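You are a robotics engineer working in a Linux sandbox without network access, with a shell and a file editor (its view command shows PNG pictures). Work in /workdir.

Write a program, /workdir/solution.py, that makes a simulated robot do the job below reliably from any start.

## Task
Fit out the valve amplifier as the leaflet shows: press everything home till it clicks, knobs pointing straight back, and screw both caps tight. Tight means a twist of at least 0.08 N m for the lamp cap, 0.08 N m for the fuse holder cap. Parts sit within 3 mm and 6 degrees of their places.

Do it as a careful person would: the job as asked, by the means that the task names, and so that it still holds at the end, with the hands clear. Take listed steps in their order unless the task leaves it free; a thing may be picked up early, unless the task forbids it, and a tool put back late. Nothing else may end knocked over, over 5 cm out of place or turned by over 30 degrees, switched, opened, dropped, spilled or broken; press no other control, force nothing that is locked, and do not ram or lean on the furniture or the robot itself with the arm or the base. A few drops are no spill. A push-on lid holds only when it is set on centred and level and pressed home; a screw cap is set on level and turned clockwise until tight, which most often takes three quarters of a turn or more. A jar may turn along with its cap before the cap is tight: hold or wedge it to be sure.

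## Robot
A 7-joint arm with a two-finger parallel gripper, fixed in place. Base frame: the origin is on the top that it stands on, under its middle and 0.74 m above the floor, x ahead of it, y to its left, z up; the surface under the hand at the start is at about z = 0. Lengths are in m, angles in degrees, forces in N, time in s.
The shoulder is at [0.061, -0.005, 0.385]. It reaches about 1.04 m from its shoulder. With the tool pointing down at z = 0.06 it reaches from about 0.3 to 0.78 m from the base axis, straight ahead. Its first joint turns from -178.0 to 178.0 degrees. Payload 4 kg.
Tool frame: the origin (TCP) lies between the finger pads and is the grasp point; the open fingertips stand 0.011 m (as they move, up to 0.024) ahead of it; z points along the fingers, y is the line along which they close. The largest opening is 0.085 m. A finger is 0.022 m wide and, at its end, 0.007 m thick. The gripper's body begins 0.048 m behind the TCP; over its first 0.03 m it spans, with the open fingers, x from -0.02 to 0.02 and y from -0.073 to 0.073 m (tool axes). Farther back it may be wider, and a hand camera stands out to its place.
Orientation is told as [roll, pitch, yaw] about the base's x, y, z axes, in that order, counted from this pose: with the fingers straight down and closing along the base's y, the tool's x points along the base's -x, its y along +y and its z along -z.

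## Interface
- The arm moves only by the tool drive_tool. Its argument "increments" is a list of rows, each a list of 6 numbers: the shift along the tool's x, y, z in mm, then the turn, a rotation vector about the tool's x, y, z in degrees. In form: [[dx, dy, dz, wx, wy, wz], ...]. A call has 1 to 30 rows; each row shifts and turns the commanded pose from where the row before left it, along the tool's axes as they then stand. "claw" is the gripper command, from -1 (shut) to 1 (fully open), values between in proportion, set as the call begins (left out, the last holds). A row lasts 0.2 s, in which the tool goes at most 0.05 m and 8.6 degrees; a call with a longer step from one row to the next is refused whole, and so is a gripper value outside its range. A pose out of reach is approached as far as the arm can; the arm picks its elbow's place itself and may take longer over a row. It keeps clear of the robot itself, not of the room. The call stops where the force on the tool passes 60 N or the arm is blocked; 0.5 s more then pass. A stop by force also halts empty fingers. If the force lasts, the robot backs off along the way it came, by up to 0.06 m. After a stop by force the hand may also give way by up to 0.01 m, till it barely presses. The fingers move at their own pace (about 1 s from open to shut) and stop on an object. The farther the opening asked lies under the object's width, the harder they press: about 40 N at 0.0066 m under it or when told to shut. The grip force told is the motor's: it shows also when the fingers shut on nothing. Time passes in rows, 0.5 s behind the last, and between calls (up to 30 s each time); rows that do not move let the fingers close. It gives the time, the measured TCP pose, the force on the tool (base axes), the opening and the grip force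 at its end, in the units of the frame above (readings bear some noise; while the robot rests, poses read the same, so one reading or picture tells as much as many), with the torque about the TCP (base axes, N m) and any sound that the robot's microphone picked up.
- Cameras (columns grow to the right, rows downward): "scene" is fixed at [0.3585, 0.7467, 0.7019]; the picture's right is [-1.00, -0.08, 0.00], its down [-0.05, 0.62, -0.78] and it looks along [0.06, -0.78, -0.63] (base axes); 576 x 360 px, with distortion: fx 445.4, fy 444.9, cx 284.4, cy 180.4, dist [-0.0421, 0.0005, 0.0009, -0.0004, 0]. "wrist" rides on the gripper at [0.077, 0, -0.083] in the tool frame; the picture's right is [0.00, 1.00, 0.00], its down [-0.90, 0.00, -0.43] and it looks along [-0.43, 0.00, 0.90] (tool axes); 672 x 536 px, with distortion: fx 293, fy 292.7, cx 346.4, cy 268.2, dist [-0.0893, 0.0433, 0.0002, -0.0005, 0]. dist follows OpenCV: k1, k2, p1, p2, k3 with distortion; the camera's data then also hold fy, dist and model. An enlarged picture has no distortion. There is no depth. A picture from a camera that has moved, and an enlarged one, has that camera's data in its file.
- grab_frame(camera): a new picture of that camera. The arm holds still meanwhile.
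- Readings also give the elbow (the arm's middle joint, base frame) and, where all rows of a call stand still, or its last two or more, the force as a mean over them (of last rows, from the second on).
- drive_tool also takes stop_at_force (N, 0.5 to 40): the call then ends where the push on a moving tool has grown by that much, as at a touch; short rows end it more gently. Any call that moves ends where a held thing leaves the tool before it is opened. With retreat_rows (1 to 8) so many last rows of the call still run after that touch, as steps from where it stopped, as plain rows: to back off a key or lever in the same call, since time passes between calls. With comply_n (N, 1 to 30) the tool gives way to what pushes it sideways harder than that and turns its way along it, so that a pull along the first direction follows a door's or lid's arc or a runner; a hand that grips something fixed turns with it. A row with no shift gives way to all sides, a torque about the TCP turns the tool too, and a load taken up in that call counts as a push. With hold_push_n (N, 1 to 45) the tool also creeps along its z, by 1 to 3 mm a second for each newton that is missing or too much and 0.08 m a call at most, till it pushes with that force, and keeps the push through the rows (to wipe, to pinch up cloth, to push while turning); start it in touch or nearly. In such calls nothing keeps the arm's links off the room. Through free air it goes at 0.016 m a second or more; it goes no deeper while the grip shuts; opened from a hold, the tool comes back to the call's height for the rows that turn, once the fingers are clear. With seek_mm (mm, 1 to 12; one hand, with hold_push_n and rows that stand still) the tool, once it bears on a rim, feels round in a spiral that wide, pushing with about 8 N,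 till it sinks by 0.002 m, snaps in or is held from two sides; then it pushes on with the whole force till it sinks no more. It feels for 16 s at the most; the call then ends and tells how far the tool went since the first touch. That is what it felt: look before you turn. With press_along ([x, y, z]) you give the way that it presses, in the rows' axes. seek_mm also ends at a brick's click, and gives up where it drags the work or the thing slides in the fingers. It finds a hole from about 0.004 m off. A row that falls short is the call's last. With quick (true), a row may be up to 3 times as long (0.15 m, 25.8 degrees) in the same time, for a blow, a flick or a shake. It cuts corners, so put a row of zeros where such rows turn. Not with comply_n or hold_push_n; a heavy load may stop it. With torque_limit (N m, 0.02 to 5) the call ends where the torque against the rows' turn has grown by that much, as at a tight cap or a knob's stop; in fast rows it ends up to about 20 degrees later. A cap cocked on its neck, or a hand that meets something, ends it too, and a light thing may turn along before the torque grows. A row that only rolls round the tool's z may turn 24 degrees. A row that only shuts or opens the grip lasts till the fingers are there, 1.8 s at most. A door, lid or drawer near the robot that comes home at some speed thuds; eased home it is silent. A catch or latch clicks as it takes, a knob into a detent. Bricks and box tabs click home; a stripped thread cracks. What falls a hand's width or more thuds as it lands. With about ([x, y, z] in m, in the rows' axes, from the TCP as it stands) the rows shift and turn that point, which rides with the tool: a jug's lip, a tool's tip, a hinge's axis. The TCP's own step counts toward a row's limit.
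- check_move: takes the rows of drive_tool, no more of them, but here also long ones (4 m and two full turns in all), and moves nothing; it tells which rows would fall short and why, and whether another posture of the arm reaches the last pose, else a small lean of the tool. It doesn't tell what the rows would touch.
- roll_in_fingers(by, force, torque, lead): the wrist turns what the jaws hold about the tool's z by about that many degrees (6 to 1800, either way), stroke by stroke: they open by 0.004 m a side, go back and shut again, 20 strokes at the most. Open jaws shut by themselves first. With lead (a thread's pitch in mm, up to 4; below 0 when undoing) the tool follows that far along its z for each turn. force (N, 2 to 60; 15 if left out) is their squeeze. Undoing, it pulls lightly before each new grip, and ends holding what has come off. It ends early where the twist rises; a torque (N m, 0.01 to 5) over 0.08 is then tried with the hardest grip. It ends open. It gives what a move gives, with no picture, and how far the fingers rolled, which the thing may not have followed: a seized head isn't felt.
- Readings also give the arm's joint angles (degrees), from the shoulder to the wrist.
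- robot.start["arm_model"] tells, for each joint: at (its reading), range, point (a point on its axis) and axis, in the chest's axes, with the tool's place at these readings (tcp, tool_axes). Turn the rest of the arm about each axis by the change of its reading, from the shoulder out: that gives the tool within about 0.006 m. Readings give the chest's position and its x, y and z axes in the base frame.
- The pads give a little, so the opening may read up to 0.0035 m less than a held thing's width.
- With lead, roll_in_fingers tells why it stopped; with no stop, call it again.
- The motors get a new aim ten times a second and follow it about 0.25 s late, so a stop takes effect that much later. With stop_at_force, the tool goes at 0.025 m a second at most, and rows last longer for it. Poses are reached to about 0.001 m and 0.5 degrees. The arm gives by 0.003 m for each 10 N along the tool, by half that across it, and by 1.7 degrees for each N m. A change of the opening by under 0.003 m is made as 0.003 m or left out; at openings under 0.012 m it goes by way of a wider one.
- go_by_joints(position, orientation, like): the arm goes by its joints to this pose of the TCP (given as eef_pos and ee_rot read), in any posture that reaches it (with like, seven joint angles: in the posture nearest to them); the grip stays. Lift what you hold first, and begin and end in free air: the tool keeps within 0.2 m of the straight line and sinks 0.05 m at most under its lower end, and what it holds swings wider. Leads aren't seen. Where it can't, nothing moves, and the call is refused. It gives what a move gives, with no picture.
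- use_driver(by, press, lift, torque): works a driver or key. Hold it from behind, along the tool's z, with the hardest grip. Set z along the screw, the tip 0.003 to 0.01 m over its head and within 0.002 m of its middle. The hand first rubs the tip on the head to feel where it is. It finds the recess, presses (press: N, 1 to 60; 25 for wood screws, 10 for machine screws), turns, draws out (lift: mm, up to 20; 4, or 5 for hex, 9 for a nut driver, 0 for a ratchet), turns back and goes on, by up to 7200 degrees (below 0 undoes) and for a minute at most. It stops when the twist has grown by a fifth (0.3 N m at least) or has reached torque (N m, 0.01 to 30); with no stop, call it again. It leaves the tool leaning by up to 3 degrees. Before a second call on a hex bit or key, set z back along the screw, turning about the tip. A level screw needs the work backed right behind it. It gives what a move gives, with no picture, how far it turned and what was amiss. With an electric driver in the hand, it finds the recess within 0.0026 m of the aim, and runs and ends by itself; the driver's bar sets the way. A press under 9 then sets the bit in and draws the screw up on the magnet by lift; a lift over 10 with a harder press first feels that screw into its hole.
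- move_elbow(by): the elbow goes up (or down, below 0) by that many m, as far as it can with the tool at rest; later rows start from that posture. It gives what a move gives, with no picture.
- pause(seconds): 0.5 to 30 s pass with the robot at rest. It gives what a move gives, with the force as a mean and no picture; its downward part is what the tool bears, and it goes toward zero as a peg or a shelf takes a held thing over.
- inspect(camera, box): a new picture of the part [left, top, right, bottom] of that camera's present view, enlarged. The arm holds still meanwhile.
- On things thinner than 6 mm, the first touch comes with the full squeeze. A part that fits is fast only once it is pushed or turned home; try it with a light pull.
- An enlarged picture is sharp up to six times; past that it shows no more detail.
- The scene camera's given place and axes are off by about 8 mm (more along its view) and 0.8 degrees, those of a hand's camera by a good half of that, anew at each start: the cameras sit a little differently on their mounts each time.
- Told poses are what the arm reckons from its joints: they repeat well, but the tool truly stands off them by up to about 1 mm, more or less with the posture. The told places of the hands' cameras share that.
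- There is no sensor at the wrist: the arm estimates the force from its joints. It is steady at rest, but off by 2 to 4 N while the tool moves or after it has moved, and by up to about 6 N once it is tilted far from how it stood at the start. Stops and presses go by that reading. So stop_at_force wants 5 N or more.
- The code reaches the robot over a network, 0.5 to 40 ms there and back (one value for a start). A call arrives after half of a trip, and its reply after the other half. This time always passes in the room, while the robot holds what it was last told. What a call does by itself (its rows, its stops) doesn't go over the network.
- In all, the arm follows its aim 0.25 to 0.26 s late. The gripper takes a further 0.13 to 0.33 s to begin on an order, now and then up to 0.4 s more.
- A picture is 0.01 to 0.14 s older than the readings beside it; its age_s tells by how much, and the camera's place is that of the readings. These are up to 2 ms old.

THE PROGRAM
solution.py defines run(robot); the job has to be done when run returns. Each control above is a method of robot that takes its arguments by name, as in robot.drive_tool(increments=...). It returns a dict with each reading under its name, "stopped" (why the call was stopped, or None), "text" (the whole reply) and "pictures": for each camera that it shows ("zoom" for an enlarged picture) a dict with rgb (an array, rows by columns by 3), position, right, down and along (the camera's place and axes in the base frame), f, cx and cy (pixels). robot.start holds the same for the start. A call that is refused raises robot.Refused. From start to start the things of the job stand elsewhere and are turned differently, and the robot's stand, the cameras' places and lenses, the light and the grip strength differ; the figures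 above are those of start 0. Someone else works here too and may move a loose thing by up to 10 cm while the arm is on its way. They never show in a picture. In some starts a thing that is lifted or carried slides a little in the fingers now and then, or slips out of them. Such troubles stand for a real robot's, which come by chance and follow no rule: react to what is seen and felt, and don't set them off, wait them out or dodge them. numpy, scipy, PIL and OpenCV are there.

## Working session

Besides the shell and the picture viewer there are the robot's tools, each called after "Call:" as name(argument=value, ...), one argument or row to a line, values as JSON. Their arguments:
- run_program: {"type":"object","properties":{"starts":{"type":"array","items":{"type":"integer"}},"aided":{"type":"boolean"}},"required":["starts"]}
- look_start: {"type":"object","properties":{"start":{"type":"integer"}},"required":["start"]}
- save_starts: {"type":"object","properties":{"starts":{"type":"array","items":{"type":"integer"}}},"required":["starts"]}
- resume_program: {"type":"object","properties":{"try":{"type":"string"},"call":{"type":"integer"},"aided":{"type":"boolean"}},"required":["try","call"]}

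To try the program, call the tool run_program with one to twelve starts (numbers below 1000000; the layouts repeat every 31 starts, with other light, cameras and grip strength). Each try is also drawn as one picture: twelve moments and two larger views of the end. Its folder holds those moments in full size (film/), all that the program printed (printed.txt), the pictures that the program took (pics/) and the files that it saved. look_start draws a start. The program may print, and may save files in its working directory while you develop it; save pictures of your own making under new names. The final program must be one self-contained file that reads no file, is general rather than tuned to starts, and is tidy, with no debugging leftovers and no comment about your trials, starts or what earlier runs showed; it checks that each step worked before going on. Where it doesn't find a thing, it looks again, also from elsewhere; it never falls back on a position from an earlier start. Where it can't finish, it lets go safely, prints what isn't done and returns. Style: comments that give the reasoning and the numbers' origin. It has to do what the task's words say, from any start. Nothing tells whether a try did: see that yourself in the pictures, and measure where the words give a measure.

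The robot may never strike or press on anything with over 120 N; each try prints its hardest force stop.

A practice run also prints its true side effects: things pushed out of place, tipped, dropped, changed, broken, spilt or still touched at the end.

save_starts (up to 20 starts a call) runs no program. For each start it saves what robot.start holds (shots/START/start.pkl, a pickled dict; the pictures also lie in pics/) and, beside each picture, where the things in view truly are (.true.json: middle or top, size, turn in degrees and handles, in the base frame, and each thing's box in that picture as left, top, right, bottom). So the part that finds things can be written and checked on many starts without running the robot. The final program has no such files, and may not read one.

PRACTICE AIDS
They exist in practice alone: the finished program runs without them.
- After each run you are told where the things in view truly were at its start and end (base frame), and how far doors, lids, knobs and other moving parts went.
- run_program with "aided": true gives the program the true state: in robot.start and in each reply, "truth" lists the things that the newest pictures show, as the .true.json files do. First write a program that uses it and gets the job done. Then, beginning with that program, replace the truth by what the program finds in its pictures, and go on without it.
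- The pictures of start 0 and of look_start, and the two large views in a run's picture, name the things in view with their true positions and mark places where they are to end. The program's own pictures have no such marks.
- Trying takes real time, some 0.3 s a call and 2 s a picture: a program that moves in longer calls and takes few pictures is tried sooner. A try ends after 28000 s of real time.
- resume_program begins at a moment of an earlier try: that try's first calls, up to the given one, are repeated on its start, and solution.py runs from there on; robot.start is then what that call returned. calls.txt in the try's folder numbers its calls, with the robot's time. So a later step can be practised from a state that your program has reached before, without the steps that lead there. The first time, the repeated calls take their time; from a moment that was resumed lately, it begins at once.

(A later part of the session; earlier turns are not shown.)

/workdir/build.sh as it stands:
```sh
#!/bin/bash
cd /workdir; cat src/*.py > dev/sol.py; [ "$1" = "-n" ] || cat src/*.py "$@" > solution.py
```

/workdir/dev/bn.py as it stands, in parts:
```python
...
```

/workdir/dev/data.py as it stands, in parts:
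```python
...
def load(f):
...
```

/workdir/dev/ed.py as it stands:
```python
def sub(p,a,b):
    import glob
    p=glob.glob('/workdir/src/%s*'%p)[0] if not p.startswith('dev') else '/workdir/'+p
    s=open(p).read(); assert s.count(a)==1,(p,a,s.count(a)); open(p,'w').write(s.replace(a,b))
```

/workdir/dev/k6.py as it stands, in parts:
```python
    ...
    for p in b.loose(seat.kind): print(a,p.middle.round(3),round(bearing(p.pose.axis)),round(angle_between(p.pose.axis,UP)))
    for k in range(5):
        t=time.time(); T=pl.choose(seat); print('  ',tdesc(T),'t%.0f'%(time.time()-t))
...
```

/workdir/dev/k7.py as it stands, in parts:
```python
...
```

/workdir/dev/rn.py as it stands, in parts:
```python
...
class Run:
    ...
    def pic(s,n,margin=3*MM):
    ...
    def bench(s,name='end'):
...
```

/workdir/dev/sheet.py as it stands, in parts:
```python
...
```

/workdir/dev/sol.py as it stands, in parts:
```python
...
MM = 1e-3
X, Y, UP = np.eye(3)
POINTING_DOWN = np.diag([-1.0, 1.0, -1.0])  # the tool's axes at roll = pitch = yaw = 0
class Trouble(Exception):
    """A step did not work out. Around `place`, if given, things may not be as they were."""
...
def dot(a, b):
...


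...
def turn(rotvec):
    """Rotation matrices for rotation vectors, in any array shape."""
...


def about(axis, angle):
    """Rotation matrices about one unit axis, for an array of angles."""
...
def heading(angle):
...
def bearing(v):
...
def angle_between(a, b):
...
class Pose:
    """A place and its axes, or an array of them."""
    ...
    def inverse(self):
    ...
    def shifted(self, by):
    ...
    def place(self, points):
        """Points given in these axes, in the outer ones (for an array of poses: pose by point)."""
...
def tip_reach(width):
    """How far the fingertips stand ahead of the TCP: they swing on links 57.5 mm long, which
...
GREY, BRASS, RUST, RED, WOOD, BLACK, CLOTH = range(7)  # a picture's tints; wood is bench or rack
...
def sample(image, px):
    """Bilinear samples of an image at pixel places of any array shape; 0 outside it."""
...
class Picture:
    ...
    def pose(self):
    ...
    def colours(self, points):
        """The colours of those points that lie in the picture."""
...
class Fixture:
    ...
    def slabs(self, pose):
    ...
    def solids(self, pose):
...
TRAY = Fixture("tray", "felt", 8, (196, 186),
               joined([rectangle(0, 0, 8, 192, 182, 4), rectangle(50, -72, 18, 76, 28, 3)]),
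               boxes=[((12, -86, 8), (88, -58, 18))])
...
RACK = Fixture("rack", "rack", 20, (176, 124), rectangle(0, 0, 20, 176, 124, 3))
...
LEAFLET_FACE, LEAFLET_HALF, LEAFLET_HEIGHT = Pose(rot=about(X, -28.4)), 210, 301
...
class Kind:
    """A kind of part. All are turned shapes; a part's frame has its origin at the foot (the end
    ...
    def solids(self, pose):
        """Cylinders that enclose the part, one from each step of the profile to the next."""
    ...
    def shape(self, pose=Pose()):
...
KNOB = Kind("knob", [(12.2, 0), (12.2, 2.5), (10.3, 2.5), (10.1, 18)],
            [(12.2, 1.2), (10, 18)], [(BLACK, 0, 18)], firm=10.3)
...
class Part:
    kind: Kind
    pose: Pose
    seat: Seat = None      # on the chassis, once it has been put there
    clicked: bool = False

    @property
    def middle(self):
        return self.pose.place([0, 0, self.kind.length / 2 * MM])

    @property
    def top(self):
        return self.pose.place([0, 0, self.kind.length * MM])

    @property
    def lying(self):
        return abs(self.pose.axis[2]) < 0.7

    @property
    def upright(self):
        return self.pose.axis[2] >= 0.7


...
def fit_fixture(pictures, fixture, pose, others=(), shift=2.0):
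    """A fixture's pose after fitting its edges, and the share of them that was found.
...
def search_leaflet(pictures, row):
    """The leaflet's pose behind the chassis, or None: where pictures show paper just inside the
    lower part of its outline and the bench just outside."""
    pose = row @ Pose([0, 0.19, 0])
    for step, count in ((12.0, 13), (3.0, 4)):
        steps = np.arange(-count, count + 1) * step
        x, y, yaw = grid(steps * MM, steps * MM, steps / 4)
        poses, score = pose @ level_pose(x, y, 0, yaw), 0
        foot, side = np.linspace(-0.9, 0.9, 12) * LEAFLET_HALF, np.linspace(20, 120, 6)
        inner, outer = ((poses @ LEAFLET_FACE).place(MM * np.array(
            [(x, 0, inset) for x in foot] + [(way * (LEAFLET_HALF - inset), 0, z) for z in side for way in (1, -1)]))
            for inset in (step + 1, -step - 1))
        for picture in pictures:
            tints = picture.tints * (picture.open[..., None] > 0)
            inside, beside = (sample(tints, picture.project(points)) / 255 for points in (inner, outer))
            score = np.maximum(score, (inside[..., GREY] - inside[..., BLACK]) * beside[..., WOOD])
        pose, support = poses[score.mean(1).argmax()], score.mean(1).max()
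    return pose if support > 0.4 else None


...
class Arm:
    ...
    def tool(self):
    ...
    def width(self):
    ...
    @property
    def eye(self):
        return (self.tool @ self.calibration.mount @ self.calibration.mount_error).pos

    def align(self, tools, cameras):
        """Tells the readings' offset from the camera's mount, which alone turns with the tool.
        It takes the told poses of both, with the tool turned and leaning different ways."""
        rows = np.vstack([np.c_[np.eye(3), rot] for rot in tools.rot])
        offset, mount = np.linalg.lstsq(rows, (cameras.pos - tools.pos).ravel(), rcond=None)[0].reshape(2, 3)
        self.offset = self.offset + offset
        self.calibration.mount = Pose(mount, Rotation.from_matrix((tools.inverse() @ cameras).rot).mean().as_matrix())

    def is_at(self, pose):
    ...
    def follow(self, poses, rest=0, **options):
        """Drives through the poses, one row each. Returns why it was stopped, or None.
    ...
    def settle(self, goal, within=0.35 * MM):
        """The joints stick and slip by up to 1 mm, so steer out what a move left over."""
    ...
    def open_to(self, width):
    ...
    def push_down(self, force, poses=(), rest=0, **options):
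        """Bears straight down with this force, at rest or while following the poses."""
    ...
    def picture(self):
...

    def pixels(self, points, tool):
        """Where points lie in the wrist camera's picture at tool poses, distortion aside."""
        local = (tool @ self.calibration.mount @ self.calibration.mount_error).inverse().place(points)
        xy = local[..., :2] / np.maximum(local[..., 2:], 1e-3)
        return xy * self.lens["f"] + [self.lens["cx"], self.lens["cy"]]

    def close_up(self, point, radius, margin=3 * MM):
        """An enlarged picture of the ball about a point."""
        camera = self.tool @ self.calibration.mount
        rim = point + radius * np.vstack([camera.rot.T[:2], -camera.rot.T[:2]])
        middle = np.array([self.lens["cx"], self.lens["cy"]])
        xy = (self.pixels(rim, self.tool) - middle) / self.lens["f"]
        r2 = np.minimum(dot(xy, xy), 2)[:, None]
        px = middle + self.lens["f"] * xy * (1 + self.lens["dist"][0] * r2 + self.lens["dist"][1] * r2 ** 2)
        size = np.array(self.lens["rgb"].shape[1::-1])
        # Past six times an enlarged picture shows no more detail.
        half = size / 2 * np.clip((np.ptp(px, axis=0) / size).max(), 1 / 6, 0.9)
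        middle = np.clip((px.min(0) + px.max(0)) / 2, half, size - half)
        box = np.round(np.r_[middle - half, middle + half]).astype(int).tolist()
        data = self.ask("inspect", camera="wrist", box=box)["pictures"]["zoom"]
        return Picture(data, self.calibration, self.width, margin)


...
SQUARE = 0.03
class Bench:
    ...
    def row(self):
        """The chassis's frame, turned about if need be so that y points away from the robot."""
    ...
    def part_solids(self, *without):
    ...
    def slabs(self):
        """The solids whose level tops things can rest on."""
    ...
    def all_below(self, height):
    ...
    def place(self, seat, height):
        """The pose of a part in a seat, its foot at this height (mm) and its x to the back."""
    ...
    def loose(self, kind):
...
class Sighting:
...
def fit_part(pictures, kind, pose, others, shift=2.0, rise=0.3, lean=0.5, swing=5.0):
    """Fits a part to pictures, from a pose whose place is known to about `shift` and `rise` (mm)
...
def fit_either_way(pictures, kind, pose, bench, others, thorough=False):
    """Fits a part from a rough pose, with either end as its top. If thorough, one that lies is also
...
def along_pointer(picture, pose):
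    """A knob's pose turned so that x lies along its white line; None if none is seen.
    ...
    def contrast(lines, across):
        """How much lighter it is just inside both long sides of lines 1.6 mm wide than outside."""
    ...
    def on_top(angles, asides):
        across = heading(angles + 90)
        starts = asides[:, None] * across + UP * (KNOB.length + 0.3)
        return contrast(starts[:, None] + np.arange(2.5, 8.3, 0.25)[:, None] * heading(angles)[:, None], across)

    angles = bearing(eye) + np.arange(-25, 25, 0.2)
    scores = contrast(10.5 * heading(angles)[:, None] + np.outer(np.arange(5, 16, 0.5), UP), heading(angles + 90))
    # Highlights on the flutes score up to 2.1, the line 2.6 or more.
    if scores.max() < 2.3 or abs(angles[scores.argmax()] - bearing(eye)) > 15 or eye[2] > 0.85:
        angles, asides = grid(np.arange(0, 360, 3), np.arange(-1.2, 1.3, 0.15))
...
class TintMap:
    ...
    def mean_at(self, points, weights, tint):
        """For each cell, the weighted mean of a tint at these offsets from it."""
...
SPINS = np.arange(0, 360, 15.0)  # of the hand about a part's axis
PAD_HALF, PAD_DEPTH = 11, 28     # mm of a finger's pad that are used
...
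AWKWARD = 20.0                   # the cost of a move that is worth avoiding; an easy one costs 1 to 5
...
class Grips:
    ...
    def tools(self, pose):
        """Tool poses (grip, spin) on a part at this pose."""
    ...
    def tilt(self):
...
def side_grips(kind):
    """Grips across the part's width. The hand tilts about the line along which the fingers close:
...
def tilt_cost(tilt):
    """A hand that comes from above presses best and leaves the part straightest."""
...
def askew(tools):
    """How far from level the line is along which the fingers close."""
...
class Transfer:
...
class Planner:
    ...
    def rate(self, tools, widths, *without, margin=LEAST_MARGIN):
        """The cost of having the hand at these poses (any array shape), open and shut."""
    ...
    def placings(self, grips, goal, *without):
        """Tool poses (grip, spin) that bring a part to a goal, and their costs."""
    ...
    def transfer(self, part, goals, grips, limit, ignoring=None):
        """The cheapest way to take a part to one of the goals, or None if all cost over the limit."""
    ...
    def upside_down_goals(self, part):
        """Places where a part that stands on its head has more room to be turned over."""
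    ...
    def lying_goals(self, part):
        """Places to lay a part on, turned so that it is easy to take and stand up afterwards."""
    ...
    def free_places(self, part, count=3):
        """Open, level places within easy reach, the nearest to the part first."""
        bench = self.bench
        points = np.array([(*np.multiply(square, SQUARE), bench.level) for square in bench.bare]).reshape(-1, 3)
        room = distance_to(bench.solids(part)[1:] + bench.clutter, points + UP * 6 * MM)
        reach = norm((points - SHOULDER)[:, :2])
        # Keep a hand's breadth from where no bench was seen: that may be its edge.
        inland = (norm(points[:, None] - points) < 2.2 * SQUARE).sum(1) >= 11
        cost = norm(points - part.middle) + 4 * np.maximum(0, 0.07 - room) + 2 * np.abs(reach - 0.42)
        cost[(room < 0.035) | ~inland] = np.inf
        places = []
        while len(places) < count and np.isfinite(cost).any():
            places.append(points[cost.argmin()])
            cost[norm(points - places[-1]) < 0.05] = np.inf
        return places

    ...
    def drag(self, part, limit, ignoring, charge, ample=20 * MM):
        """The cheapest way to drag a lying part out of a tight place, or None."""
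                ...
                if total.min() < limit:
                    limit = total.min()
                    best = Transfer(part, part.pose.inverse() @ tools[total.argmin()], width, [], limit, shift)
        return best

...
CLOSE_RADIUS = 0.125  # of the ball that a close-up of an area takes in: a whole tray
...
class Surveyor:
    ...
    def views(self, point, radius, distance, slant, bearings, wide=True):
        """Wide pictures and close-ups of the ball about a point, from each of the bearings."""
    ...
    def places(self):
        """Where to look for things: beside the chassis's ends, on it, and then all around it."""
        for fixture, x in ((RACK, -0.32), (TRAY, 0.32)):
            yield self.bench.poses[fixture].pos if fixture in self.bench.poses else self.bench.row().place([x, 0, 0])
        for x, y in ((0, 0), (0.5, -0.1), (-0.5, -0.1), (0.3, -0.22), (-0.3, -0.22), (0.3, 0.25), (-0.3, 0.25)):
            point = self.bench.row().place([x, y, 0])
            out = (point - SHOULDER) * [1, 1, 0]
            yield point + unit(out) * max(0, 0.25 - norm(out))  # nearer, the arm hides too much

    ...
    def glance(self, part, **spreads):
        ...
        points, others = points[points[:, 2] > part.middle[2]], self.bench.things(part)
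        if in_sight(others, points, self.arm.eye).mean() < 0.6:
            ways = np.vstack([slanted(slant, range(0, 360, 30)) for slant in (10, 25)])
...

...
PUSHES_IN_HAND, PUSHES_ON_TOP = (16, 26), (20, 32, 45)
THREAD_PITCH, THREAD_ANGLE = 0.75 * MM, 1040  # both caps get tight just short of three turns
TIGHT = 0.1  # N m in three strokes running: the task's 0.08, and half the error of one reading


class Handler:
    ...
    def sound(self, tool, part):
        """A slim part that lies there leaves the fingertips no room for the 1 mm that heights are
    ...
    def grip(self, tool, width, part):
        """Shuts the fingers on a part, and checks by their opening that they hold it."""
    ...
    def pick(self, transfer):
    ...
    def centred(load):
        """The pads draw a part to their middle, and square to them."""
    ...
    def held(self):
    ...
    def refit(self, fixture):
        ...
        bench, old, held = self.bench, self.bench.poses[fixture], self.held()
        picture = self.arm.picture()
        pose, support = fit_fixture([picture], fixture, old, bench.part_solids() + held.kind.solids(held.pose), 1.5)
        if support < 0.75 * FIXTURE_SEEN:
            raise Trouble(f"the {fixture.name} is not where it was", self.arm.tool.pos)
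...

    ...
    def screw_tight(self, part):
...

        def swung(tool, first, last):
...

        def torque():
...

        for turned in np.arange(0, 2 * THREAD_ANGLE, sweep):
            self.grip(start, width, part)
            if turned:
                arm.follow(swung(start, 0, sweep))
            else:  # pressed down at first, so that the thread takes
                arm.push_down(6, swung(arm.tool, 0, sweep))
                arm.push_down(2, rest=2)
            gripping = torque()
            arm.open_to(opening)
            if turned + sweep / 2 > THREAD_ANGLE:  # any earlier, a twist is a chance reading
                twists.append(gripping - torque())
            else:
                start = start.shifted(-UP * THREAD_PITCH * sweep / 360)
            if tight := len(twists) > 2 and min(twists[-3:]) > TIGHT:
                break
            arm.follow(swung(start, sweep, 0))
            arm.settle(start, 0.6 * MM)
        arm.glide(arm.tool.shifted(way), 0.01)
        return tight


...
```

```bash
cd /workdir/dev; grep -h -E "PLAN knob.*(LY|up[0-9][0-9])" ../runs/0[23]*/ev.txt | cut -c1-120 | head -30; cat > k9.py <<'E'
from rn import *
from p2 import tdesc
R=Run('31:105'); b=R.bench('p0340'); pl=Planner(b); part=b.loose(KNOB)[0]
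g=pl.upside_down_goals(part); print([x.pose.pos.round(3) for x in g]); part.pose=g[0].pose
G=side_grips(KNOB); import collections
print(sorted(collections.Counter(G.tilt.round()).items()))
goals=pl.lying_goals(part); print([(x.pose.pos.round(3),round(x.cost,1)) for x in goals])
for t in (105,120,135,150):
    g=G[np.abs(G.tilt-t)<1]
    if not len(g.cost): print(t,'none'); continue
    picks=g.tools(part.pose); pc=pl.rate(picks,g.width[:,None],part); lc=pl.placings(g,goals[0],part)[1]
    print(t,len(g.cost),'pick ok',np.isfinite(pc.min(1)).sum(),'lay ok',np.isfinite(lc.min(1)).sum(),'both',(pc.min(1)+lc.min(1)+g.cost).min())
    tip=g.pose.place([0,0,tip_reach(0.021)])
    for k in np.argsort(g.cost)[:8]: print('    ',(tip[k]*1e3).round(1),g.cost[k].round(1),pc[k].min().round(1),lc[k].min().round(1))
E
python3 k9.py
```

```text
273 t424 PLAN knob (250 303 61) LY-144/180 c10.2 a135 h7 tilt45 -> lay cpu2
313 t487 PLAN knob (250 303 61) LY18/178 c10.8 a135 h7 tilt46 -> lay cpu2
352 t546 PLAN knob (250 303 61) LY21/178 c11.0 a135 h3 tilt43 -> lay cpu2
391 t604 PLAN knob (249 302 61) LY51/178 c11.3 a135 h-0 tilt44 -> lay cpu2
428 t653 PLAN knob (249 300 61) LY65/178 c11.5 a135 h3 tilt46 -> lay cpu2
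465 t713 PLAN knob (249 301 61) LY92/179 c12.7 a135 h0 tilt45 -> lay cpu2
493 t765 PLAN knob (84 418 9) LY118/92 c6.6 a90 h21 tilt4 -> lay cpu1
511 t794 PLAN knob (28 419 9) LY30/95 c7.1 a105 h21 tilt13 -> lay cpu1
533 t825 PLAN knob (27 420 11) LY31/94 c6.2 a90 h21 tilt4 -> lay cpu1
550 t845 PLAN knob (28 420 11) LY29/95 c6.2 a90 h21 tilt5 -> lay cpu1
567 t864 PLAN knob (28 420 11) LY32/96 c6.2 a90 h21 tilt6 -> lay cpu1
584 t883 PLAN knob (28 419 11) LY30/97 c6.2 a90 h21 tilt7 -> lay cpu2
276 t405 PLAN knob (326 214 62) LY-47/89 c4.6 a90 h14 tilt1 -> lay cpu1
293 t431 PLAN knob (60 361 10) LY91/92 c8.5 a45 h10 tilt47 -> stand cpu0
249 t396 PLAN knob (265 -114 9) LY50/91 c9.1 a120 h7 tilt29 -> lay cpu2
282 t453 PLAN knob (360 -360 9) LY-122/89 c7.9 a30 h7 tilt59 -> stand cpu0
336 t520 PLAN knob (239 -341 9) LY139/91 c4.7 a90 h10 tilt1 -> lay cpu1
354 t546 PLAN knob (209 -419 9) LY-119/92 c9.0 a37 h10 tilt55 -> stand cpu0
268 t390 PLAN knob (224 -270 9) LY17/180 c16.3 a120 h3 tilt60 -> lay cpu2
288 t425 PLAN knob (118 -420 10) LY-61/89 c8.2 a45 h10 tilt44 -> stand cpu0
300 t464 PLAN knob (265 -113 9) LY50/90 c8.8 a120 h7 tilt30 -> lay cpu4
336 t528 PLAN knob (330 -420 9) LY-151/88 c7.7 a30 h7 tilt58 -> stand cpu2
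[array([0.06 , 0.42 , 0.018]), array([0.12 , 0.39 , 0.018]), array([0.   , 0.39 , 0.018])]
[(np.float64(0.0), 25), (np.float64(8.0), 60), (np.float64(15.0), 60), (np.float64(22.0), 64), (np.float64(30.0), 72), (np.float64(37.0), 72), (np.float64(45.0), 80), (np.float64(52.0), 84), (np.float64(60.0), 88), (np.float64(68.0), 88), (np.float64(75.0), 94), (np.float64(90.0), 96), (np.float64(105.0), 108), (np.float64(120.0), 114), (np.float64(135.0), 110), (np.float64(150.0), 104), (np.float64(165.0), 86)]
[(array([-0.004,  0.382,  0.01 ]), np.float64(0.0)), (array([0.124, 0.382, 0.01 ]), np.float64(0.0)), (array([0.004, 0.382, 0.01 ]), np.float64(0.1)), (array([0.12 , 0.381, 0.01 ]), np.float64(0.1)), (array([-0.   ,  0.381,  0.01 ]), np.float64(0.1))]
105 108 pick ok 0 lay ok 28 both inf
     [-17.4   0.   17.4] 0.0 inf inf
     [17.4  0.  17.4] 0.0 inf inf
     [-7.   0.  13.9] 0.0 inf inf
     [-20.9   0.   17.4] 0.0 inf inf
     [ 7.   0.  13.9] 0.0 inf inf
     [20.9  0.  17.4] 0.0 inf inf
     [10.5  0.  13.9] 0.1 inf inf
     [-10.5   0.   13.9] 0.1 inf inf
120 114 pick ok 17 lay ok 10 both inf
     [-7.   0.  17.4] 0.0 inf inf
     [ 7.   0.  17.4] 0.0 inf inf
     [17.4  0.  24.4] 0.0 inf inf
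     [-17.4   0.   24.4] 0.0 inf inf
     [20.9  0.  20.9] 0.0 inf inf
     [13.9  0.  20.9] 0.0 inf inf
     [-13.9   0.   20.9] 0.0 inf inf
     [-20.9   0.   20.9] 0.0 inf inf
135 110 pick ok 30 lay ok 10 both 13.245494119084228
     [-17.4   0.   24.4] 0.0 inf inf
     [17.4  0.  24.4] 0.0 inf inf
     [-3.5  0.  20.9] 0.1 inf inf
     [-7.   0.  24.4] 0.1 inf inf
     [ 3.5  0.  20.9] 0.1 inf inf
     [ 7.   0.  24.4] 0.1 inf inf
     [-10.5   0.   17.4] 0.1 inf inf
     [-17.4   0.   20.9] 0.1 inf inf
150 104 pick ok 38 lay ok 0 both inf
     [ 0.   0.  20.9] 0.1 inf inf
     [ 0.   0.  20.9] 0.1 inf inf
     [-7.   0.  24.4] 0.1 inf inf
     [-13.9   0.   24.4] 0.1 inf inf
     [-7.   0.  17.4] 0.1 inf inf
     [-10.5   0.   17.4] 0.1 inf inf
     [-10.5   0.   20.9] 0.1 inf inf
     [-10.5   0.   24.4] 0.1 inf inf
```

```bash
cd /workdir/dev; python3 - <<'E'
from ed import sub
sub('65','''(self.upside_down_goals, side_grips, laying + 4)''','''(self.upside_down_goals, side_grips, laying + AWKWARD)''')
E
../build.sh -n; sed -i 's/range(5)/range(int(os.environ.get("N",5)))/' k6.py; N=7 python3 k6.py 31:105/s0233/3 31:105/p0340/5; python3 k7.py 28:44/end/5
```

```text
31:105/s0233/3 [ 0.255 -0.108  0.016] -73 0
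31:105/s0233/3 [ 0.298 -0.096  0.017] 37 0
31:105/s0233/3 [0.217 0.155 0.061] 18 180
   knob c15.0 a135 h7 tilt45 -> lay t3
   knob c0.5 a15 h7 tilt15 -> seat t0
31:105/p0340/5 [0.224 0.161 0.061] 34 180
   knob c26.4 a165 h10 tilt15 -> lay t2
   knob c19.2 a135 h7 tilt45 -> lay t3
   knob* c10.1 a45 h10 tilt46 -> stand t0
   knob c0.5 a22 h7 tilt22 -> seat t0
28:44/end/5 local [142.  25.  62.] liftable True
 near [('Box', 10, [190.0, 100.0, 26.0]), ('Rod', 12, [16.0, 6.0]), ('Box', 19, [40.0, 26.0, 31.0]), ('Rod', 45, [16.0, 6.0]), ('Rod', 45, [16.0, 10.0])] clutter [0.19319628]
 n 9936 finite 0 min inf best gap -0.4 0.3 reachable 6430 gap among reachable -1.7
```

```bash
cd /workdir/dev; python3 c1.py '0[23][1679]' > /dev/null; python3 - <<'E'
import pickle,numpy as np
rows=pickle.load(open('c1.pkl','rb')); F4=[];F3=[];T=[];F=[];T3=[]
for n,k,t,s,tw,tz in rows:
    tw=np.array(tw)
    if len(tw)*s>1600 or len(tw)*s<1200: continue
    f=tw[1:int(1000/s)]; F+=list(f); F4+=[f[i:i+4].mean() for i in range(len(f)-3)]; F3+=[f[i:i+3].min() for i in range(len(f)-2)]; T+=list(tw[-2:]); T3.append(tw[-2:].mean())
print(len(F),np.mean(F),np.std(F),'mean4',np.std(F4),np.sort(F4)[-5:],'min3',np.sort(F3)[-5:],'tight',np.mean(T),np.std(T),np.sort(T3)[:6])
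E
```

```text
550 0.017717340746392245 0.07551976377731326 mean4 0.05094625929611743 [0.25099517 0.27297308 0.29795669 0.29841755 0.31503408] min3 [0.17855721 0.20699964 0.20884307 0.20884307 0.27849168] tight 0.2754913892714709 0.07607067201856511 [0.15835731 0.18755571 0.19263429 0.19294682 0.19729846 0.19831891]
```

```bash
cd /workdir/dev; python3 - <<'E'
from ed import sub
sub('80','''THREAD_PITCH, THREAD_ANGLE = 0.75 * MM, 1040  # both caps get tight just short of three turns
TIGHT = 0.1  # N m in three strokes running: the task's 0.08, and half the error of one reading
''','''THREAD_PITCH, THREAD_ANGLE = 0.75 * MM, 1050  # both caps get tight after about three turns
LAST_STROKES = 42  # pads that slip on a tight cap creep off it, by up to 1 mm in 8 degrees
TIGHT = 0.16  # N m, as the mean of four strokes: the task's 0.08, and twice that mean's error
''')
sub('80','''        for turned in np.arange(0, 2 * THREAD_ANGLE, sweep):
            self.grip(start, width, part)
            if turned:
                arm.follow(swung(start, 0, sweep))
            else:  # pressed down at first, so that the thread takes
                arm.push_down(6, swung(arm.tool, 0, sweep))
                arm.push_down(2, rest=2)
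            gripping = torque()
            arm.open_to(opening)
            if turned + sweep / 2 > THREAD_ANGLE:  # any earlier, a twist is a chance reading
                twists.append(gripping - torque())
            else:
                start = start.shifted(-UP * THREAD_PITCH * sweep / 360)
            if tight := len(twists) > 2 and min(twists[-3:]) > TIGHT:
                break
            arm.follow(swung(start, sweep, 0))
            arm.settle(start, 0.6 * MM)
''','''        for count in range(MOST_STROKES):
            angle = min(sweep, max(THREAD_ANGLE - part.turned, LAST_STROKES))
            part.turned += angle
            self.grip(start, width, part)
            if count:
                arm.follow(swung(start, 0, angle))
            else:  # pressed down at first, so that the thread takes
                arm.push_down(6, swung(arm.tool, 0, angle))
                arm.push_down(2, rest=2)
            gripping = torque()
            arm.open_to(opening)
            if part.turned > THREAD_ANGLE:  # any earlier, a twist is a chance reading
                twists.append(gripping - torque())
            else:
                start = start.shifted(-UP * THREAD_PITCH * angle / 360)
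            if tight := len(twists) >= 4 and np.mean(twists[-4:]) > TIGHT:
                break
            arm.follow(swung(start, angle, 0))
            arm.settle(start, 0.6 * MM)
''')
sub('80','''LAST_STROKES = 42  #''','''MOST_STROKES = 40
LAST_STROKES = 42  #''')
sub('35','''    clicked: bool = False
''','''    clicked: bool = False
    turned: float = 0.0    # how far a cap has been screwed on
''')
E
grep -n "def stroke" -A4 ../src/65_grips.py; grep -n -B3 -A10 -E "TROUBLE" ../runs/031_start99/ev.txt | cut -c1-170
```

```text
348:    def stroke(self, part, wanted):
349-        """The best grip for turning a seated part clockwise by up to `wanted` degrees at a time:
350-        the tool's pose at the stroke's start, the width held and the stroke's angle."""
351-        grips = side_grips(part.kind)
352-        grips = grips[(grips.tilt < 40) & (grips.cost < grips.cost.min() + 0.7)]
82-318 t498  grip w27.6/27.6 f37 off (-0.4 0.1 0.5)
83-328 t518  glance bulb 18/0 d (-0.9 -3.0 -0.1) a2.5 z5.4   FAIL
84-341 t536  glance3 bulb 22/2 d (-3.2 -2.9 0.1) a2.5 z5.4   FAIL
85:341 t536 TROUBLE the bulb is not where it should be
86-360 t560 study (449.8 -90.2) missing {'bulb': 1}
87-371 t578 examine bulb (443 -101 5) LY-28/87 74/79 ok 
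88-371 t578 PLAN bulb (443 -101 5) LY-28/87 c6.0 a45 h14 tilt42 -> seat cpu1
89-376 t591  glance bulb 90/37 d (-0.1 -0.4 0.1) a0.1 z5.3   
90-384 t600  sound dz-0.6 tool-1.8
91-385 t601  grip w10.3/10.0 f38 off (1.3 0.0 1.2)
92-389 t610  held 95/12 d (-0.2 0.7 -1.5) a1.7  TAKEN 
93-390 t610  refit s0.79 (0.0 0.3 0.0) 0.13
94-394 t613  held 97/2 d (-0.4 0.7 0.1) a1.7   
95-394 t613  inserted foot (0.3 0.2 59.1) clicks 0
--
181-790 t1290  grip w28.1/29.0 f39 off (0.3 0.4 -0.1)
182-792 t1295 HEARD thud
183-792 t1295 STOP stopped in row 14: the held thing left the tool; the commanded pose is now the measured one
184:792 t1295 TROUBLE the part slipped out of the fingers
185-810 t1311 study (468.8 -20.3) missing {'shield': 1}
186-821 t1335 examine shield (335 -4 23) LY164/90 72/86 ok 
187-821 t1335 PLAN shield (335 -4 23) LY164/90 c8.6 a90 h36 tilt0 -> lay cpu4
188-825 t1344  glance shield 59/89 d (0.0 0.3 -0.2) a0.3 z23.2   
189-828 t1348  sound dz0.0 tool-0.5
190-829 t1349  grip w28.3/29.0 f39 off (-0.5 0.6 0.4)
191-834 t1360  held 84/50 d (1.0 -0.9 -1.6) a0.5  TAKEN 
192-839 t1366  glance shield 58/78 d (0.2 0.4 1.0) a2.0 z15.1   
193-839 t1366 PLAN shield (450 -89 14) LY-61/92 c2.1 a37 h28 tilt55 -> seat cpu1
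194-843 t1372  glance shield 62/86 d (0.3 -0.8 0.0) a0.0 z15.1   
```

```bash
cd /workdir/runs; for d in 02[2-9]_* 031_*; do n=$(grep -c located $d/ev.txt 2>/dev/null); [ "$n" != 2 ] && echo $d located $n; done; grep -E "TROUBLE" 02[4679]_*/ev.txt 031_*/ev.txt | sed -E 's/.*TROUBLE //' | sort | uniq -c | sort -rn; grep -E "TROUBLE.*not where" 02[4679]_*/ev.txt 031_*/ev.txt | cut -c1-120
```

```text
023_start7 located 0
026_start18 located 3
     15 the shield has shifted
     13 the arm did not arrive
     12 the fingers cannot get at the knob
      6 the part slipped out of the fingers
      6 the bulb is not where it should be
      5 the shield is not where it should be
      5 the fingers did not get hold of the knob
      5 the fingers cannot reach the top of the knob
      3 the knob is not where it should be
      2 the shield does not go in
      1 the preamp valve has shifted
      1 the knob does not click
      1 the knob cannot be put there as it is held
      1 the fingers met something
      1 the fingers did not get hold of the preamp valve
      1 the fingers did not get hold of the bulb
      1 the fingers cannot get at the bulb
024_start2/ev.txt:266 t394 TROUBLE the bulb is not where it should be
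024_start3/ev.txt:746 t1144 TROUBLE the shield is not where it should be
024_start7/ev.txt:620 t998 TROUBLE the shield is not where it should be
026_start12/ev.txt:282 t419 TROUBLE the bulb is not where it should be
026_start18/ev.txt:284 t432 TROUBLE the bulb is not where it should be
026_start18/ev.txt:714 t1163 TROUBLE the shield is not where it should be
029_start64/ev.txt:271 t401 TROUBLE the bulb is not where it should be
029_start64/ev.txt:712 t1124 TROUBLE the shield is not where it should be
029_start65/ev.txt:674 t1066 TROUBLE the shield is not where it should be
029_start68/ev.txt:162 t280 TROUBLE the knob is not where it should be
029_start68/ev.txt:259 t427 TROUBLE the knob is not where it should be
029_start68/ev.txt:376 t609 TROUBLE the knob is not where it should be
029_start90/ev.txt:314 t469 TROUBLE the bulb is not where it should be
031_start99/ev.txt:341 t536 TROUBLE the bulb is not where it should be
```

```bash
cd /workdir/runs; for x in 024_start2:266 024_start3:746 026_start12:282 026_start18:284 026_start18:714 029_start64:271 029_start64:712 029_start65:674 029_start90:314; do d=${x%:*}; n=${x#*:}; echo "== $x"; grep -B5 -A3 -E "^$n t[0-9]+ TROUBLE" $d/ev.txt | grep -E "PLAN|examine|located|grip|held|inserted" | cut -c1-130; done; grep -n -B3 located 026_start18/ev.txt | cut -c1-120 | tail -5
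```

```text
== 024_start2:266
251 t365 PLAN bulb (196 -205 12) LY-29/88 c11.0 DRAG (45.0 0.0 0.0) tilt15 cpu3
300 t451 examine bulb (181 -250 4) LY-19/87 82/86 ok 
300 t451 PLAN bulb (181 -250 4) LY-19/87 c8.6 a90 h14 tilt3 -> lay cpu4
== 024_start3:746
730 t1121  inserted foot (-0.6 -0.5 51.1) clicks 1
732 t1124 PLAN shield (355 -66 38) up0 c0.2 a0 h24 tilt0 -> seat cpu0
774 t1186 examine shield (337 -57 21) LY118/90 77/86 ok T(0.9 -0.4 -0.4)/90
774 t1186 PLAN shield (358 -113 21) LY-95/90 c2.2 a45 h28 tilt45 -> seat cpu0
== 026_start12:282
267 t393 PLAN bulb (188 -255 12) LY-68/88 c9.1 a90 h31 tilt2 -> lay cpu3
311 t462 examine bulb (119 -233 4) LY-125/87 93/86 ok 
311 t462 PLAN bulb (119 -233 4) LY-125/87 c5.5 a30 h14 tilt57 -> seat cpu2
== 026_start18:284
261 t393 PLAN bulb (-2 -324 4) LY-78/87 c15.8 DRAG (-37.5 65.0 0.0) tilt0 cpu4
304 t460 located tray (93.6 -259.9 -0.2) -144.3
== 026_start18:714
696 t1128  inserted foot (-0.5 0.0 51.8) clicks 1
698 t1132 PLAN shield (156 -389 19) LY92/79 c5.1 END a90 h31 tilt11 -> lay cpu5
741 t1198 examine shield (132 -384 17) LY119/82 84/85 ok T(0.7 -1.2 -0.8)/82
741 t1198 PLAN shield (132 -384 17) LY119/82 c4.7 a60 h16 tilt22 -> seat cpu1
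== 029_start64:271
253 t362 PLAN bulb (197 -206 12) LY-29/88 c11.3 DRAG (45.0 0.0 0.0) tilt15 cpu2
306 t460 examine bulb (177 -250 4) LY-25/88 84/79 ok 
306 t460 PLAN bulb (177 -250 4) LY-25/88 c8.3 a90 h17 tilt2 -> lay cpu3
== 029_start64:712
692 t1086  inserted foot (-0.0 -0.4 52.0) clicks 1
694 t1089 PLAN shield (351 -21 22) LY172/90 c5.0 a105 h28 tilt15 -> lay cpu2
739 t1156 examine shield (354 7 13) LY2/90 81/79 ok 
739 t1156 PLAN shield (354 7 13) LY2/90 c7.8 END a90 h31 tilt30 -> lay cpu2
== 029_start65:674
657 t1034  inserted foot (0.5 -0.1 52.0) clicks 1
659 t1037 PLAN shield (345 -52 21) LY118/90 c4.1 a90 h32 tilt0 -> lay cpu1
703 t1109 examine shield (330 -58 22) LY116/90 74/84 ok 
703 t1109 PLAN shield (330 -58 22) LY116/90 c2.8 a37 h32 tilt53 -> seat cpu0
== 029_start90:314
294 t436  grip w27.5/27.6 f45 off (-0.3 -0.2 0.7)
341 t504 examine bulb (440 -156 4) LY-58/88 92/80 ok 
341 t504 PLAN bulb (440 -156 4) LY-58/88 c6.0 a30 h14 tilt58 -> seat cpu1
--
76-272 t412  glance bulb 39/0 d (-0.8 1.1 0.0) a13.8 z3.8   FAIL
77-284 t432  glance3 bulb 31/0 d (-1.0 -2.1 0.7) a20.9 z3.8   FAIL
78-284 t432 TROUBLE the bulb is not where it should be
79:304 t460 located tray (93.6 -259.9 -0.2) -144.3
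```

```bash
cd /workdir/dev; python3 - <<'E'
from ed import sub
sub('50','''    def pixels(self, points, tool):
        """Where points lie in the wrist camera's picture at tool poses, distortion aside."""
        local = (tool @ self.calibration.mount @ self.calibration.mount_error).inverse().place(points)
        xy = local[..., :2] / np.maximum(local[..., 2:], 1e-3)
        return xy * self.lens["f"] + [self.lens["cx"], self.lens["cy"]]

''','')
sub('50','''        camera = self.tool @ self.calibration.mount
        rim = point + radius * np.vstack([camera.rot.T[:2], -camera.rot.T[:2]])
        middle = np.array([self.lens["cx"], self.lens["cy"]])
        xy = (self.pixels(rim, self.tool) - middle) / self.lens["f"]
        r2 = np.minimum(dot(xy, xy), 2)[:, None]
        px = middle + self.lens["f"] * xy * (1 + self.lens["dist"][0] * r2 + self.lens["dist"][1] * r2 ** 2)
        size = np.array(self.lens["rgb"].shape[1::-1])
''','''        lens, rim = self.lens, self.camera.local(point) + radius * np.array([X, Y, -X, -Y])
        xy = rim[:, :2] / np.maximum(rim[:, 2:], 1e-3)
        r2, (k1, k2) = np.minimum(dot(xy, xy), 2)[:, None], lens["dist"][:2]
        px = lens["f"] * xy * (1 + k1 * r2 + k2 * r2 ** 2) + [lens["cx"], lens["cy"]]
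        size = np.array(lens["rgb"].shape[1::-1])
''')
sub('50','''    def eye(self):
        return (self.tool @ self.calibration.mount @ self.calibration.mount_error).pos
''','''    def camera(self):
        return self.tool @ self.calibration.mount @ self.calibration.mount_error
''')
sub('70','self.arm.eye','self.arm.camera.pos')
sub('50','''        offset, mount = np.linalg.lstsq(rows, (cameras.pos - tools.pos).ravel(), rcond=None)[0].reshape(2, 3)
        self.offset = self.offset + offset
        self.calibration.mount = Pose(mount, Rotation.from_matrix((tools.inverse() @ cameras).rot).mean().as_matrix())
''','''        fit = np.linalg.lstsq(rows, (cameras.pos - tools.pos).ravel(), rcond=None)[0]
        axes = Rotation.from_matrix((tools.inverse() @ cameras).rot).mean().as_matrix()
        self.offset, self.calibration.mount = self.offset + fit[:3], Pose(fit[3:], axes)
''')
E
cat > ../src/05_head.py <<'E'
"""Fits out the valve amplifier, in the leaflet's order: six knobs, the fuse and the bulb, their two
caps, three preamp valves, their shields, two power valves and the rectifier.

All is found with the wrist camera. It is calibrated on the chassis, whose shape is known; then
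models of the tray, the rack and the parts are fitted to the edges in its pictures. Parts that have
toppled or rolled away are sought by their colours. For each part a planner picks a grip that clears
everything known, both where the part is and at its seat, if need be by way of a free place.

Each step is checked: a grasp by the opening and by a picture of the part in the hand, a push fit by
its click, a knob by its pointer, and a cap by the twist that it bears. After any mishap the robot
looks again and plans anew.
"""
E
../build.sh -n; awk 'length>110' sol.py | wc -l; awk 'length>104' sol.py | wc -l;  awk 'length>100' sol.py | wc -l; grep -n "\.eye\b\|\.pixels" *.py | grep -v "np.eye" | head; python3 -m pyflakes sol.py 2>&1 | head; awk 'length>110 {print FILENAME":"FNR": "$0}' ../src/*.py | cut -c8-
```

```text
27
67
141
sol_old.py:1113:        xy = (self.pixels(rim, self.tool) - middle) / self.lens["f"]
python3.13: No module named pyflakes
35_parts.py:99: BULB = Kind("bulb", [(3.45, 0), (4.55, 1.2), (4.55, 14.7), (5.25, 17), (5.25, 23.1), (3.9, 26.2), (1.1, 27.6)],
40_vision.py:224:             [(x, 0, inset) for x in foot] + [(way * (LEAFLET_HALF - inset), 0, z) for z in side for way in (1, -1)]))
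55_bench.py:47:         return [self.all_below(0)] + [box for fixture, pose in self.poses.items() for box in fixture.slabs(pose)]
55_bench.py:70:             needed = np.where(step < below + radii, np.maximum(needed, step + radii * np.sqrt(1 - share ** 2)), needed)
57_finding.py:92:         rough = fit_part(pictures, kind, way, [], shift=2.5, rise=1 + lift / 5, lean=3 + lift / 2, swing=8).part
57_finding.py:153:         return contrast(starts[:, None] + np.arange(2.5, 8.3, 0.25)[:, None] * heading(angles)[:, None], across)
57_finding.py:156:     scores = contrast(10.5 * heading(angles)[:, None] + np.outer(np.arange(5, 16, 0.5), UP), heading(angles + 90))
57_finding.py:243:         return np.prod(np.abs(shares), 0) ** (1 / len(shares)) - 0.7 * self.mean_at(around, np.ones(len(around)), GREY)
57_finding.py:289:         aside = [cv2.distanceTransform(1 - cells, cv2.DIST_L2, 5) - cv2.distanceTransform(cells, cv2.DIST_L2, 5)
57_finding.py:297:         *layers, hem = np.moveaxis(np.maximum(sample(self.aside, inside), np.where(beyond > 0, beyond, -1)), -1, 0)
60_motion.py:105:             over = Pose(pose.pos + rise * UP + out * min(rise, 0.2) * outward, turn(share * righting) @ pose.rot)
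65_grips.py:79:     over = (np.sqrt(kind.radius ** 2 - (width / 2 / MM) ** 2) + PAD_HALF * np.abs(np.sin(np.radians(pitch)))) * MM
65_grips.py:82:     return crest @ Pose(np.outer(over, UP), POINTING_DOWN @ about(Y, pitch)) @ Pose(-UP * tip_reach(width)), width
65_grips.py:185:                 pick[sound] = self.rate(picks[sound], (batch.width[:, None] + 0 * SPINS)[sound], part, ignoring)
65_grips.py:186:             pick += (askew(picks) / 20) ** 2 + tilt_cost(1.5 * np.maximum(angle_between(picks.axis, -UP) - 40, 0))
65_grips.py:246:         slanting = Pose([0, 0, 0.6 * part.kind.length * MM], POINTING_DOWN @ about(Y, np.array([45.0, -45.0])))
65_grips.py:258:         points = np.array([(*np.multiply(square, SQUARE), bench.level) for square in bench.bare]).reshape(-1, 3)
65_grips.py:335:                     best = Transfer(part, part.pose.inverse() @ tools[total.argmin()], width, [], limit, shift)
65_grips.py:364:             options.append((worst[grip, spin] + 4 * wanted / sweep, tools[grip, spin], grips.width[grip], sweep))
70_survey.py:83:             yield self.bench.poses[fixture].pos if fixture in self.bench.poses else self.bench.row().place([x, 0, 0])
70_survey.py:84:         for x, y in ((0, 0), (0.5, -0.1), (-0.5, -0.1), (0.3, -0.22), (-0.3, -0.22), (0.3, 0.25), (-0.3, 0.25)):
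70_survey.py:106:         wide, close = self.views(point, CLOSE_RADIUS, 0.31, 19, bench.row().yaw + side + np.arange(0, 360, 90))
70_survey.py:200:                 sighting = fit_either_way(pictures, part.kind, sighting.part.pose, self.bench, others, thorough=True)
80_handling.py:117:         self.mover.load, self.width = self.centred(Part(part.kind, arm.tool.inverse() @ part.pose)), transfer.width
80_handling.py:207:         pose, support = fit_fixture([picture], fixture, old, bench.part_solids() + held.kind.solids(held.pose), 1.5)
80_handling.py:262:             seen = along_pointer(picture, fit_part([picture], KNOB, snug, [], shift=0.7, rise=1, lean=1.5).part.pose)
90_job.py:73:             raise Trouble(f"the fingers cannot get at the {seat.kind.name}", self.bench.loose(seat.kind)[0].middle)
```

```bash
cd /workdir/dev; python3 - <<'E'
from ed import sub
sub('35','''BULB = Kind("bulb", [(3.45, 0), (4.55, 1.2), (4.55, 14.7), (5.25, 17), (5.25, 23.1), (3.9, 26.2), (1.1, 27.6)],
''','''BULB = Kind("bulb",
            [(3.45, 0), (4.55, 1.2), (4.55, 14.7), (5.25, 17), (5.25, 23.1), (3.9, 26.2), (1.1, 27.6)],
''')
sub('40','''        foot, side = np.linspace(-0.9, 0.9, 12) * LEAFLET_HALF, np.linspace(20, 120, 6)
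        inner, outer = ((poses @ LEAFLET_FACE).place(MM * np.array(
            [(x, 0, inset) for x in foot] + [(way * (LEAFLET_HALF - inset), 0, z) for z in side for way in (1, -1)]))
            for inset in (step + 1, -step - 1))
''','''        inner, outer = ((poses @ LEAFLET_FACE).place(outline(inset)) for inset in (step + 1, -step - 1))
''')
sub('40','''    pose = row @ Pose([0, 0.19, 0])
''','''    def outline(inset):
        foot = [(x, 0, inset) for x in np.linspace(-0.9, 0.9, 12) * LEAFLET_HALF]
        sides = [(way * (LEAFLET_HALF - inset), 0, z) for z in range(20, 121, 20) for way in (1, -1)]
        return np.array(foot + sides) * MM

    pose = row @ Pose([0, 0.19, 0])
''')
sub('55','''        return [self.all_below(0)] + [box for fixture, pose in self.poses.items() for box in fixture.slabs(pose)]
''','''        boxes = [box for fixture, pose in self.poses.items() for box in fixture.slabs(pose)]
        return [self.all_below(0)] + boxes
''')
sub('55','''            needed = np.where(step < below + radii, np.maximum(needed, step + radii * np.sqrt(1 - share ** 2)), needed)
''','''            on_step = np.maximum(needed, step + radii * np.sqrt(1 - share ** 2))
            needed = np.where(step < below + radii, on_step, needed)
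''')
sub('57','''        rough = fit_part(pictures, kind, way, [], shift=2.5, rise=1 + lift / 5, lean=3 + lift / 2, swing=8).part
''','''        rough = fit_part(pictures, kind, way, [],
                         shift=2.5, rise=1 + lift / 5, lean=3 + lift / 2, swing=8).part
''')
sub('57','''        starts = asides[:, None] * across + UP * (KNOB.length + 0.3)
        return contrast(starts[:, None] + np.arange(2.5, 8.3, 0.25)[:, None] * heading(angles)[:, None], across)

    angles = bearing(eye) + np.arange(-25, 25, 0.2)
    scores = contrast(10.5 * heading(angles)[:, None] + np.outer(np.arange(5, 16, 0.5), UP), heading(angles + 90))
''','''        starts = asides[:, None] * across + UP * (KNOB.length + 0.3)
        outward = np.arange(2.5, 8.3, 0.25)[:, None] * heading(angles)[:, None]
        return contrast(starts[:, None] + outward, across)

    angles, upward = bearing(eye) + np.arange(-25, 25, 0.2), np.outer(np.arange(5, 16, 0.5), UP)
    scores = contrast(10.5 * heading(angles)[:, None] + upward, heading(angles + 90))
''')
sub('57','''        return np.prod(np.abs(shares), 0) ** (1 / len(shares)) - 0.7 * self.mean_at(around, np.ones(len(around)), GREY)
''','''        grey_around = self.mean_at(around, np.ones(len(around)), GREY)
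        return np.prod(np.abs(shares), 0) ** (1 / len(shares)) - 0.7 * grey_around
''')
sub('57','''        aside = [cv2.distanceTransform(1 - cells, cv2.DIST_L2, 5) - cv2.distanceTransform(cells, cv2.DIST_L2, 5)
                 for cells in layers]
''','''        aside = [cv2.distanceTransform(1 - cells, cv2.DIST_L2, 5)
                 - cv2.distanceTransform(cells, cv2.DIST_L2, 5) for cells in layers]
''')
sub('57','''        *layers, hem = np.moveaxis(np.maximum(sample(self.aside, inside), np.where(beyond > 0, beyond, -1)), -1, 0)
''','''        asides = np.maximum(sample(self.aside, inside), np.where(beyond > 0, beyond, -1))
        *layers, hem = np.moveaxis(asides, -1, 0)
''')
sub('60','''            over = Pose(pose.pos + rise * UP + out * min(rise, 0.2) * outward, turn(share * righting) @ pose.rot)
''','''            over = Pose(pose.pos + rise * UP + out * min(rise, 0.2) * outward,
                        turn(share * righting) @ pose.rot)
''')
sub('65','''    over = (np.sqrt(kind.radius ** 2 - (width / 2 / MM) ** 2) + PAD_HALF * np.abs(np.sin(np.radians(pitch)))) * MM
''','''    over = (np.sqrt(kind.radius ** 2 - (width / 2 / MM) ** 2)
            + PAD_HALF * np.abs(np.sin(np.radians(pitch)))) * MM
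''')
sub('65','''    return crest @ Pose(np.outer(over, UP), POINTING_DOWN @ about(Y, pitch)) @ Pose(-UP * tip_reach(width)), width
''','''    tips = crest @ Pose(np.outer(over, UP), POINTING_DOWN @ about(Y, pitch))
    return tips @ Pose(-UP * tip_reach(width)), width
''')
sub('65','''                pick[sound] = self.rate(picks[sound], (batch.width[:, None] + 0 * SPINS)[sound], part, ignoring)
            pick += (askew(picks) / 20) ** 2 + tilt_cost(1.5 * np.maximum(angle_between(picks.axis, -UP) - 40, 0))
''','''                widths = np.broadcast_to(batch.width[:, None], sound.shape)
                pick[sound] = self.rate(picks[sound], widths[sound], part, ignoring)
            overtilt = np.maximum(angle_between(picks.axis, -UP) - 40, 0)
            pick += (askew(picks) / 20) ** 2 + tilt_cost(1.5 * overtilt)
''')
sub('65','''        slanting = Pose([0, 0, 0.6 * part.kind.length * MM], POINTING_DOWN @ about(Y, np.array([45.0, -45.0])))
''','''        slanting = Pose(UP * 0.6 * part.kind.length * MM, POINTING_DOWN @ about(Y, [45, -45]))
''')
sub('65','''        points = np.array([(*np.multiply(square, SQUARE), bench.level) for square in bench.bare]).reshape(-1, 3)
''','''        points = np.reshape([(x * SQUARE, y * SQUARE, bench.level) for x, y in bench.bare], (-1, 3))
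''')
sub('65','''                    limit = total.min()
                    best = Transfer(part, part.pose.inverse() @ tools[total.argmin()], width, [], limit, shift)
''','''                    limit, grip = total.min(), part.pose.inverse() @ tools[total.argmin()]
                    best = Transfer(part, grip, width, [], limit, shift)
''')
sub('65','''            options.append((worst[grip, spin] + 4 * wanted / sweep, tools[grip, spin], grips.width[grip], sweep))
''','''            options.append((worst[grip, spin] + 4 * wanted / sweep,
                            tools[grip, spin], grips.width[grip], sweep))
''')
sub('70','''        for fixture, x in ((RACK, -0.32), (TRAY, 0.32)):
            yield self.bench.poses[fixture].pos if fixture in self.bench.poses else self.bench.row().place([x, 0, 0])
        for x, y in ((0, 0), (0.5, -0.1), (-0.5, -0.1), (0.3, -0.22), (-0.3, -0.22), (0.3, 0.25), (-0.3, 0.25)):
            point = self.bench.row().place([x, y, 0])
''','''        bench = self.bench
        for fixture, x in ((RACK, -0.32), (TRAY, 0.32)):
            yield bench.poses[fixture].pos if fixture in bench.poses else bench.row().place([x, 0, 0])
        around = [(way * x, y) for x, y in ((0.5, -0.1), (0.3, -0.22), (0.3, 0.25)) for way in (1, -1)]
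        for x, y in [(0, 0)] + around:
            point = bench.row().place([x, y, 0])
''')
sub('70','''        wide, close = self.views(point, CLOSE_RADIUS, 0.31, 19, bench.row().yaw + side + np.arange(0, 360, 90))
''','''        sides = bench.row().yaw + side + np.arange(0, 360, 90)
        wide, close = self.views(point, CLOSE_RADIUS, 0.31, 19, sides)
''')
sub('70','''                sighting = fit_either_way(pictures, part.kind, sighting.part.pose, self.bench, others, thorough=True)
''','''                sighting = fit_either_way(pictures, part.kind, sighting.part.pose, self.bench, others,
                                          thorough=True)
''')
sub('80','''        self.mover.load, self.width = self.centred(Part(part.kind, arm.tool.inverse() @ part.pose)), transfer.width
''','''        self.mover.load = self.centred(Part(part.kind, arm.tool.inverse() @ part.pose))
        self.width = transfer.width
''')
sub('80','''        picture = self.arm.picture()
        pose, support = fit_fixture([picture], fixture, old, bench.part_solids() + held.kind.solids(held.pose), 1.5)
''','''        others = bench.part_solids() + held.kind.solids(held.pose)
        pose, support = fit_fixture([self.arm.picture()], fixture, old, others, 1.5)
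''')
sub('80','''            seen = along_pointer(picture, fit_part([picture], KNOB, snug, [], shift=0.7, rise=1, lean=1.5).part.pose)
''','''            knob = fit_part([picture], KNOB, snug, [], shift=0.7, rise=1, lean=1.5).part
            seen = along_pointer(picture, knob.pose)
''')
sub('90','''            raise Trouble(f"the fingers cannot get at the {seat.kind.name}", self.bench.loose(seat.kind)[0].middle)
''','''            place = self.bench.loose(seat.kind)[0].middle
            raise Trouble(f"the fingers cannot get at the {seat.kind.name}", place)
''')
E
../build.sh dev/dev.py; awk 'length>110' sol.py | wc -l; N=4 python3 k6.py 31:105/p0340/5 28:37/p0365/7; python3 - <<'E'
from rn import *
R=Run('31:105'); b=R.bench('end'); P=[R.pic(n) for n in sorted(R.files)[:7]]
L=search_leaflet(P,b.row()); print(L.pos,L.yaw,b.leaflet.pos,b.leaflet.yaw)
E
```

```text
0
31:105/p0340/5 [0.224 0.161 0.061] 34 180
   knob c26.4 a165 h10 tilt15 -> lay t2
   knob c19.2 a135 h7 tilt45 -> lay t3
   knob* c10.1 a45 h10 tilt46 -> stand t0
   knob c0.5 a22 h7 tilt22 -> seat t0
28:37/p0365/7 [ 0.259 -0.187  0.005] -166 88
   bulb* c18.5 END a90 h13 tilt2 -> lay t4
   bulb* c6.3 a45 h14 tilt43 -> seat t2
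[ 0.42594364  0.06998407 -0.00053794] -96.21508259367013 [ 4.25893970e-01  7.00475196e-02 -3.61112179e-04] -96.1863277971303
```

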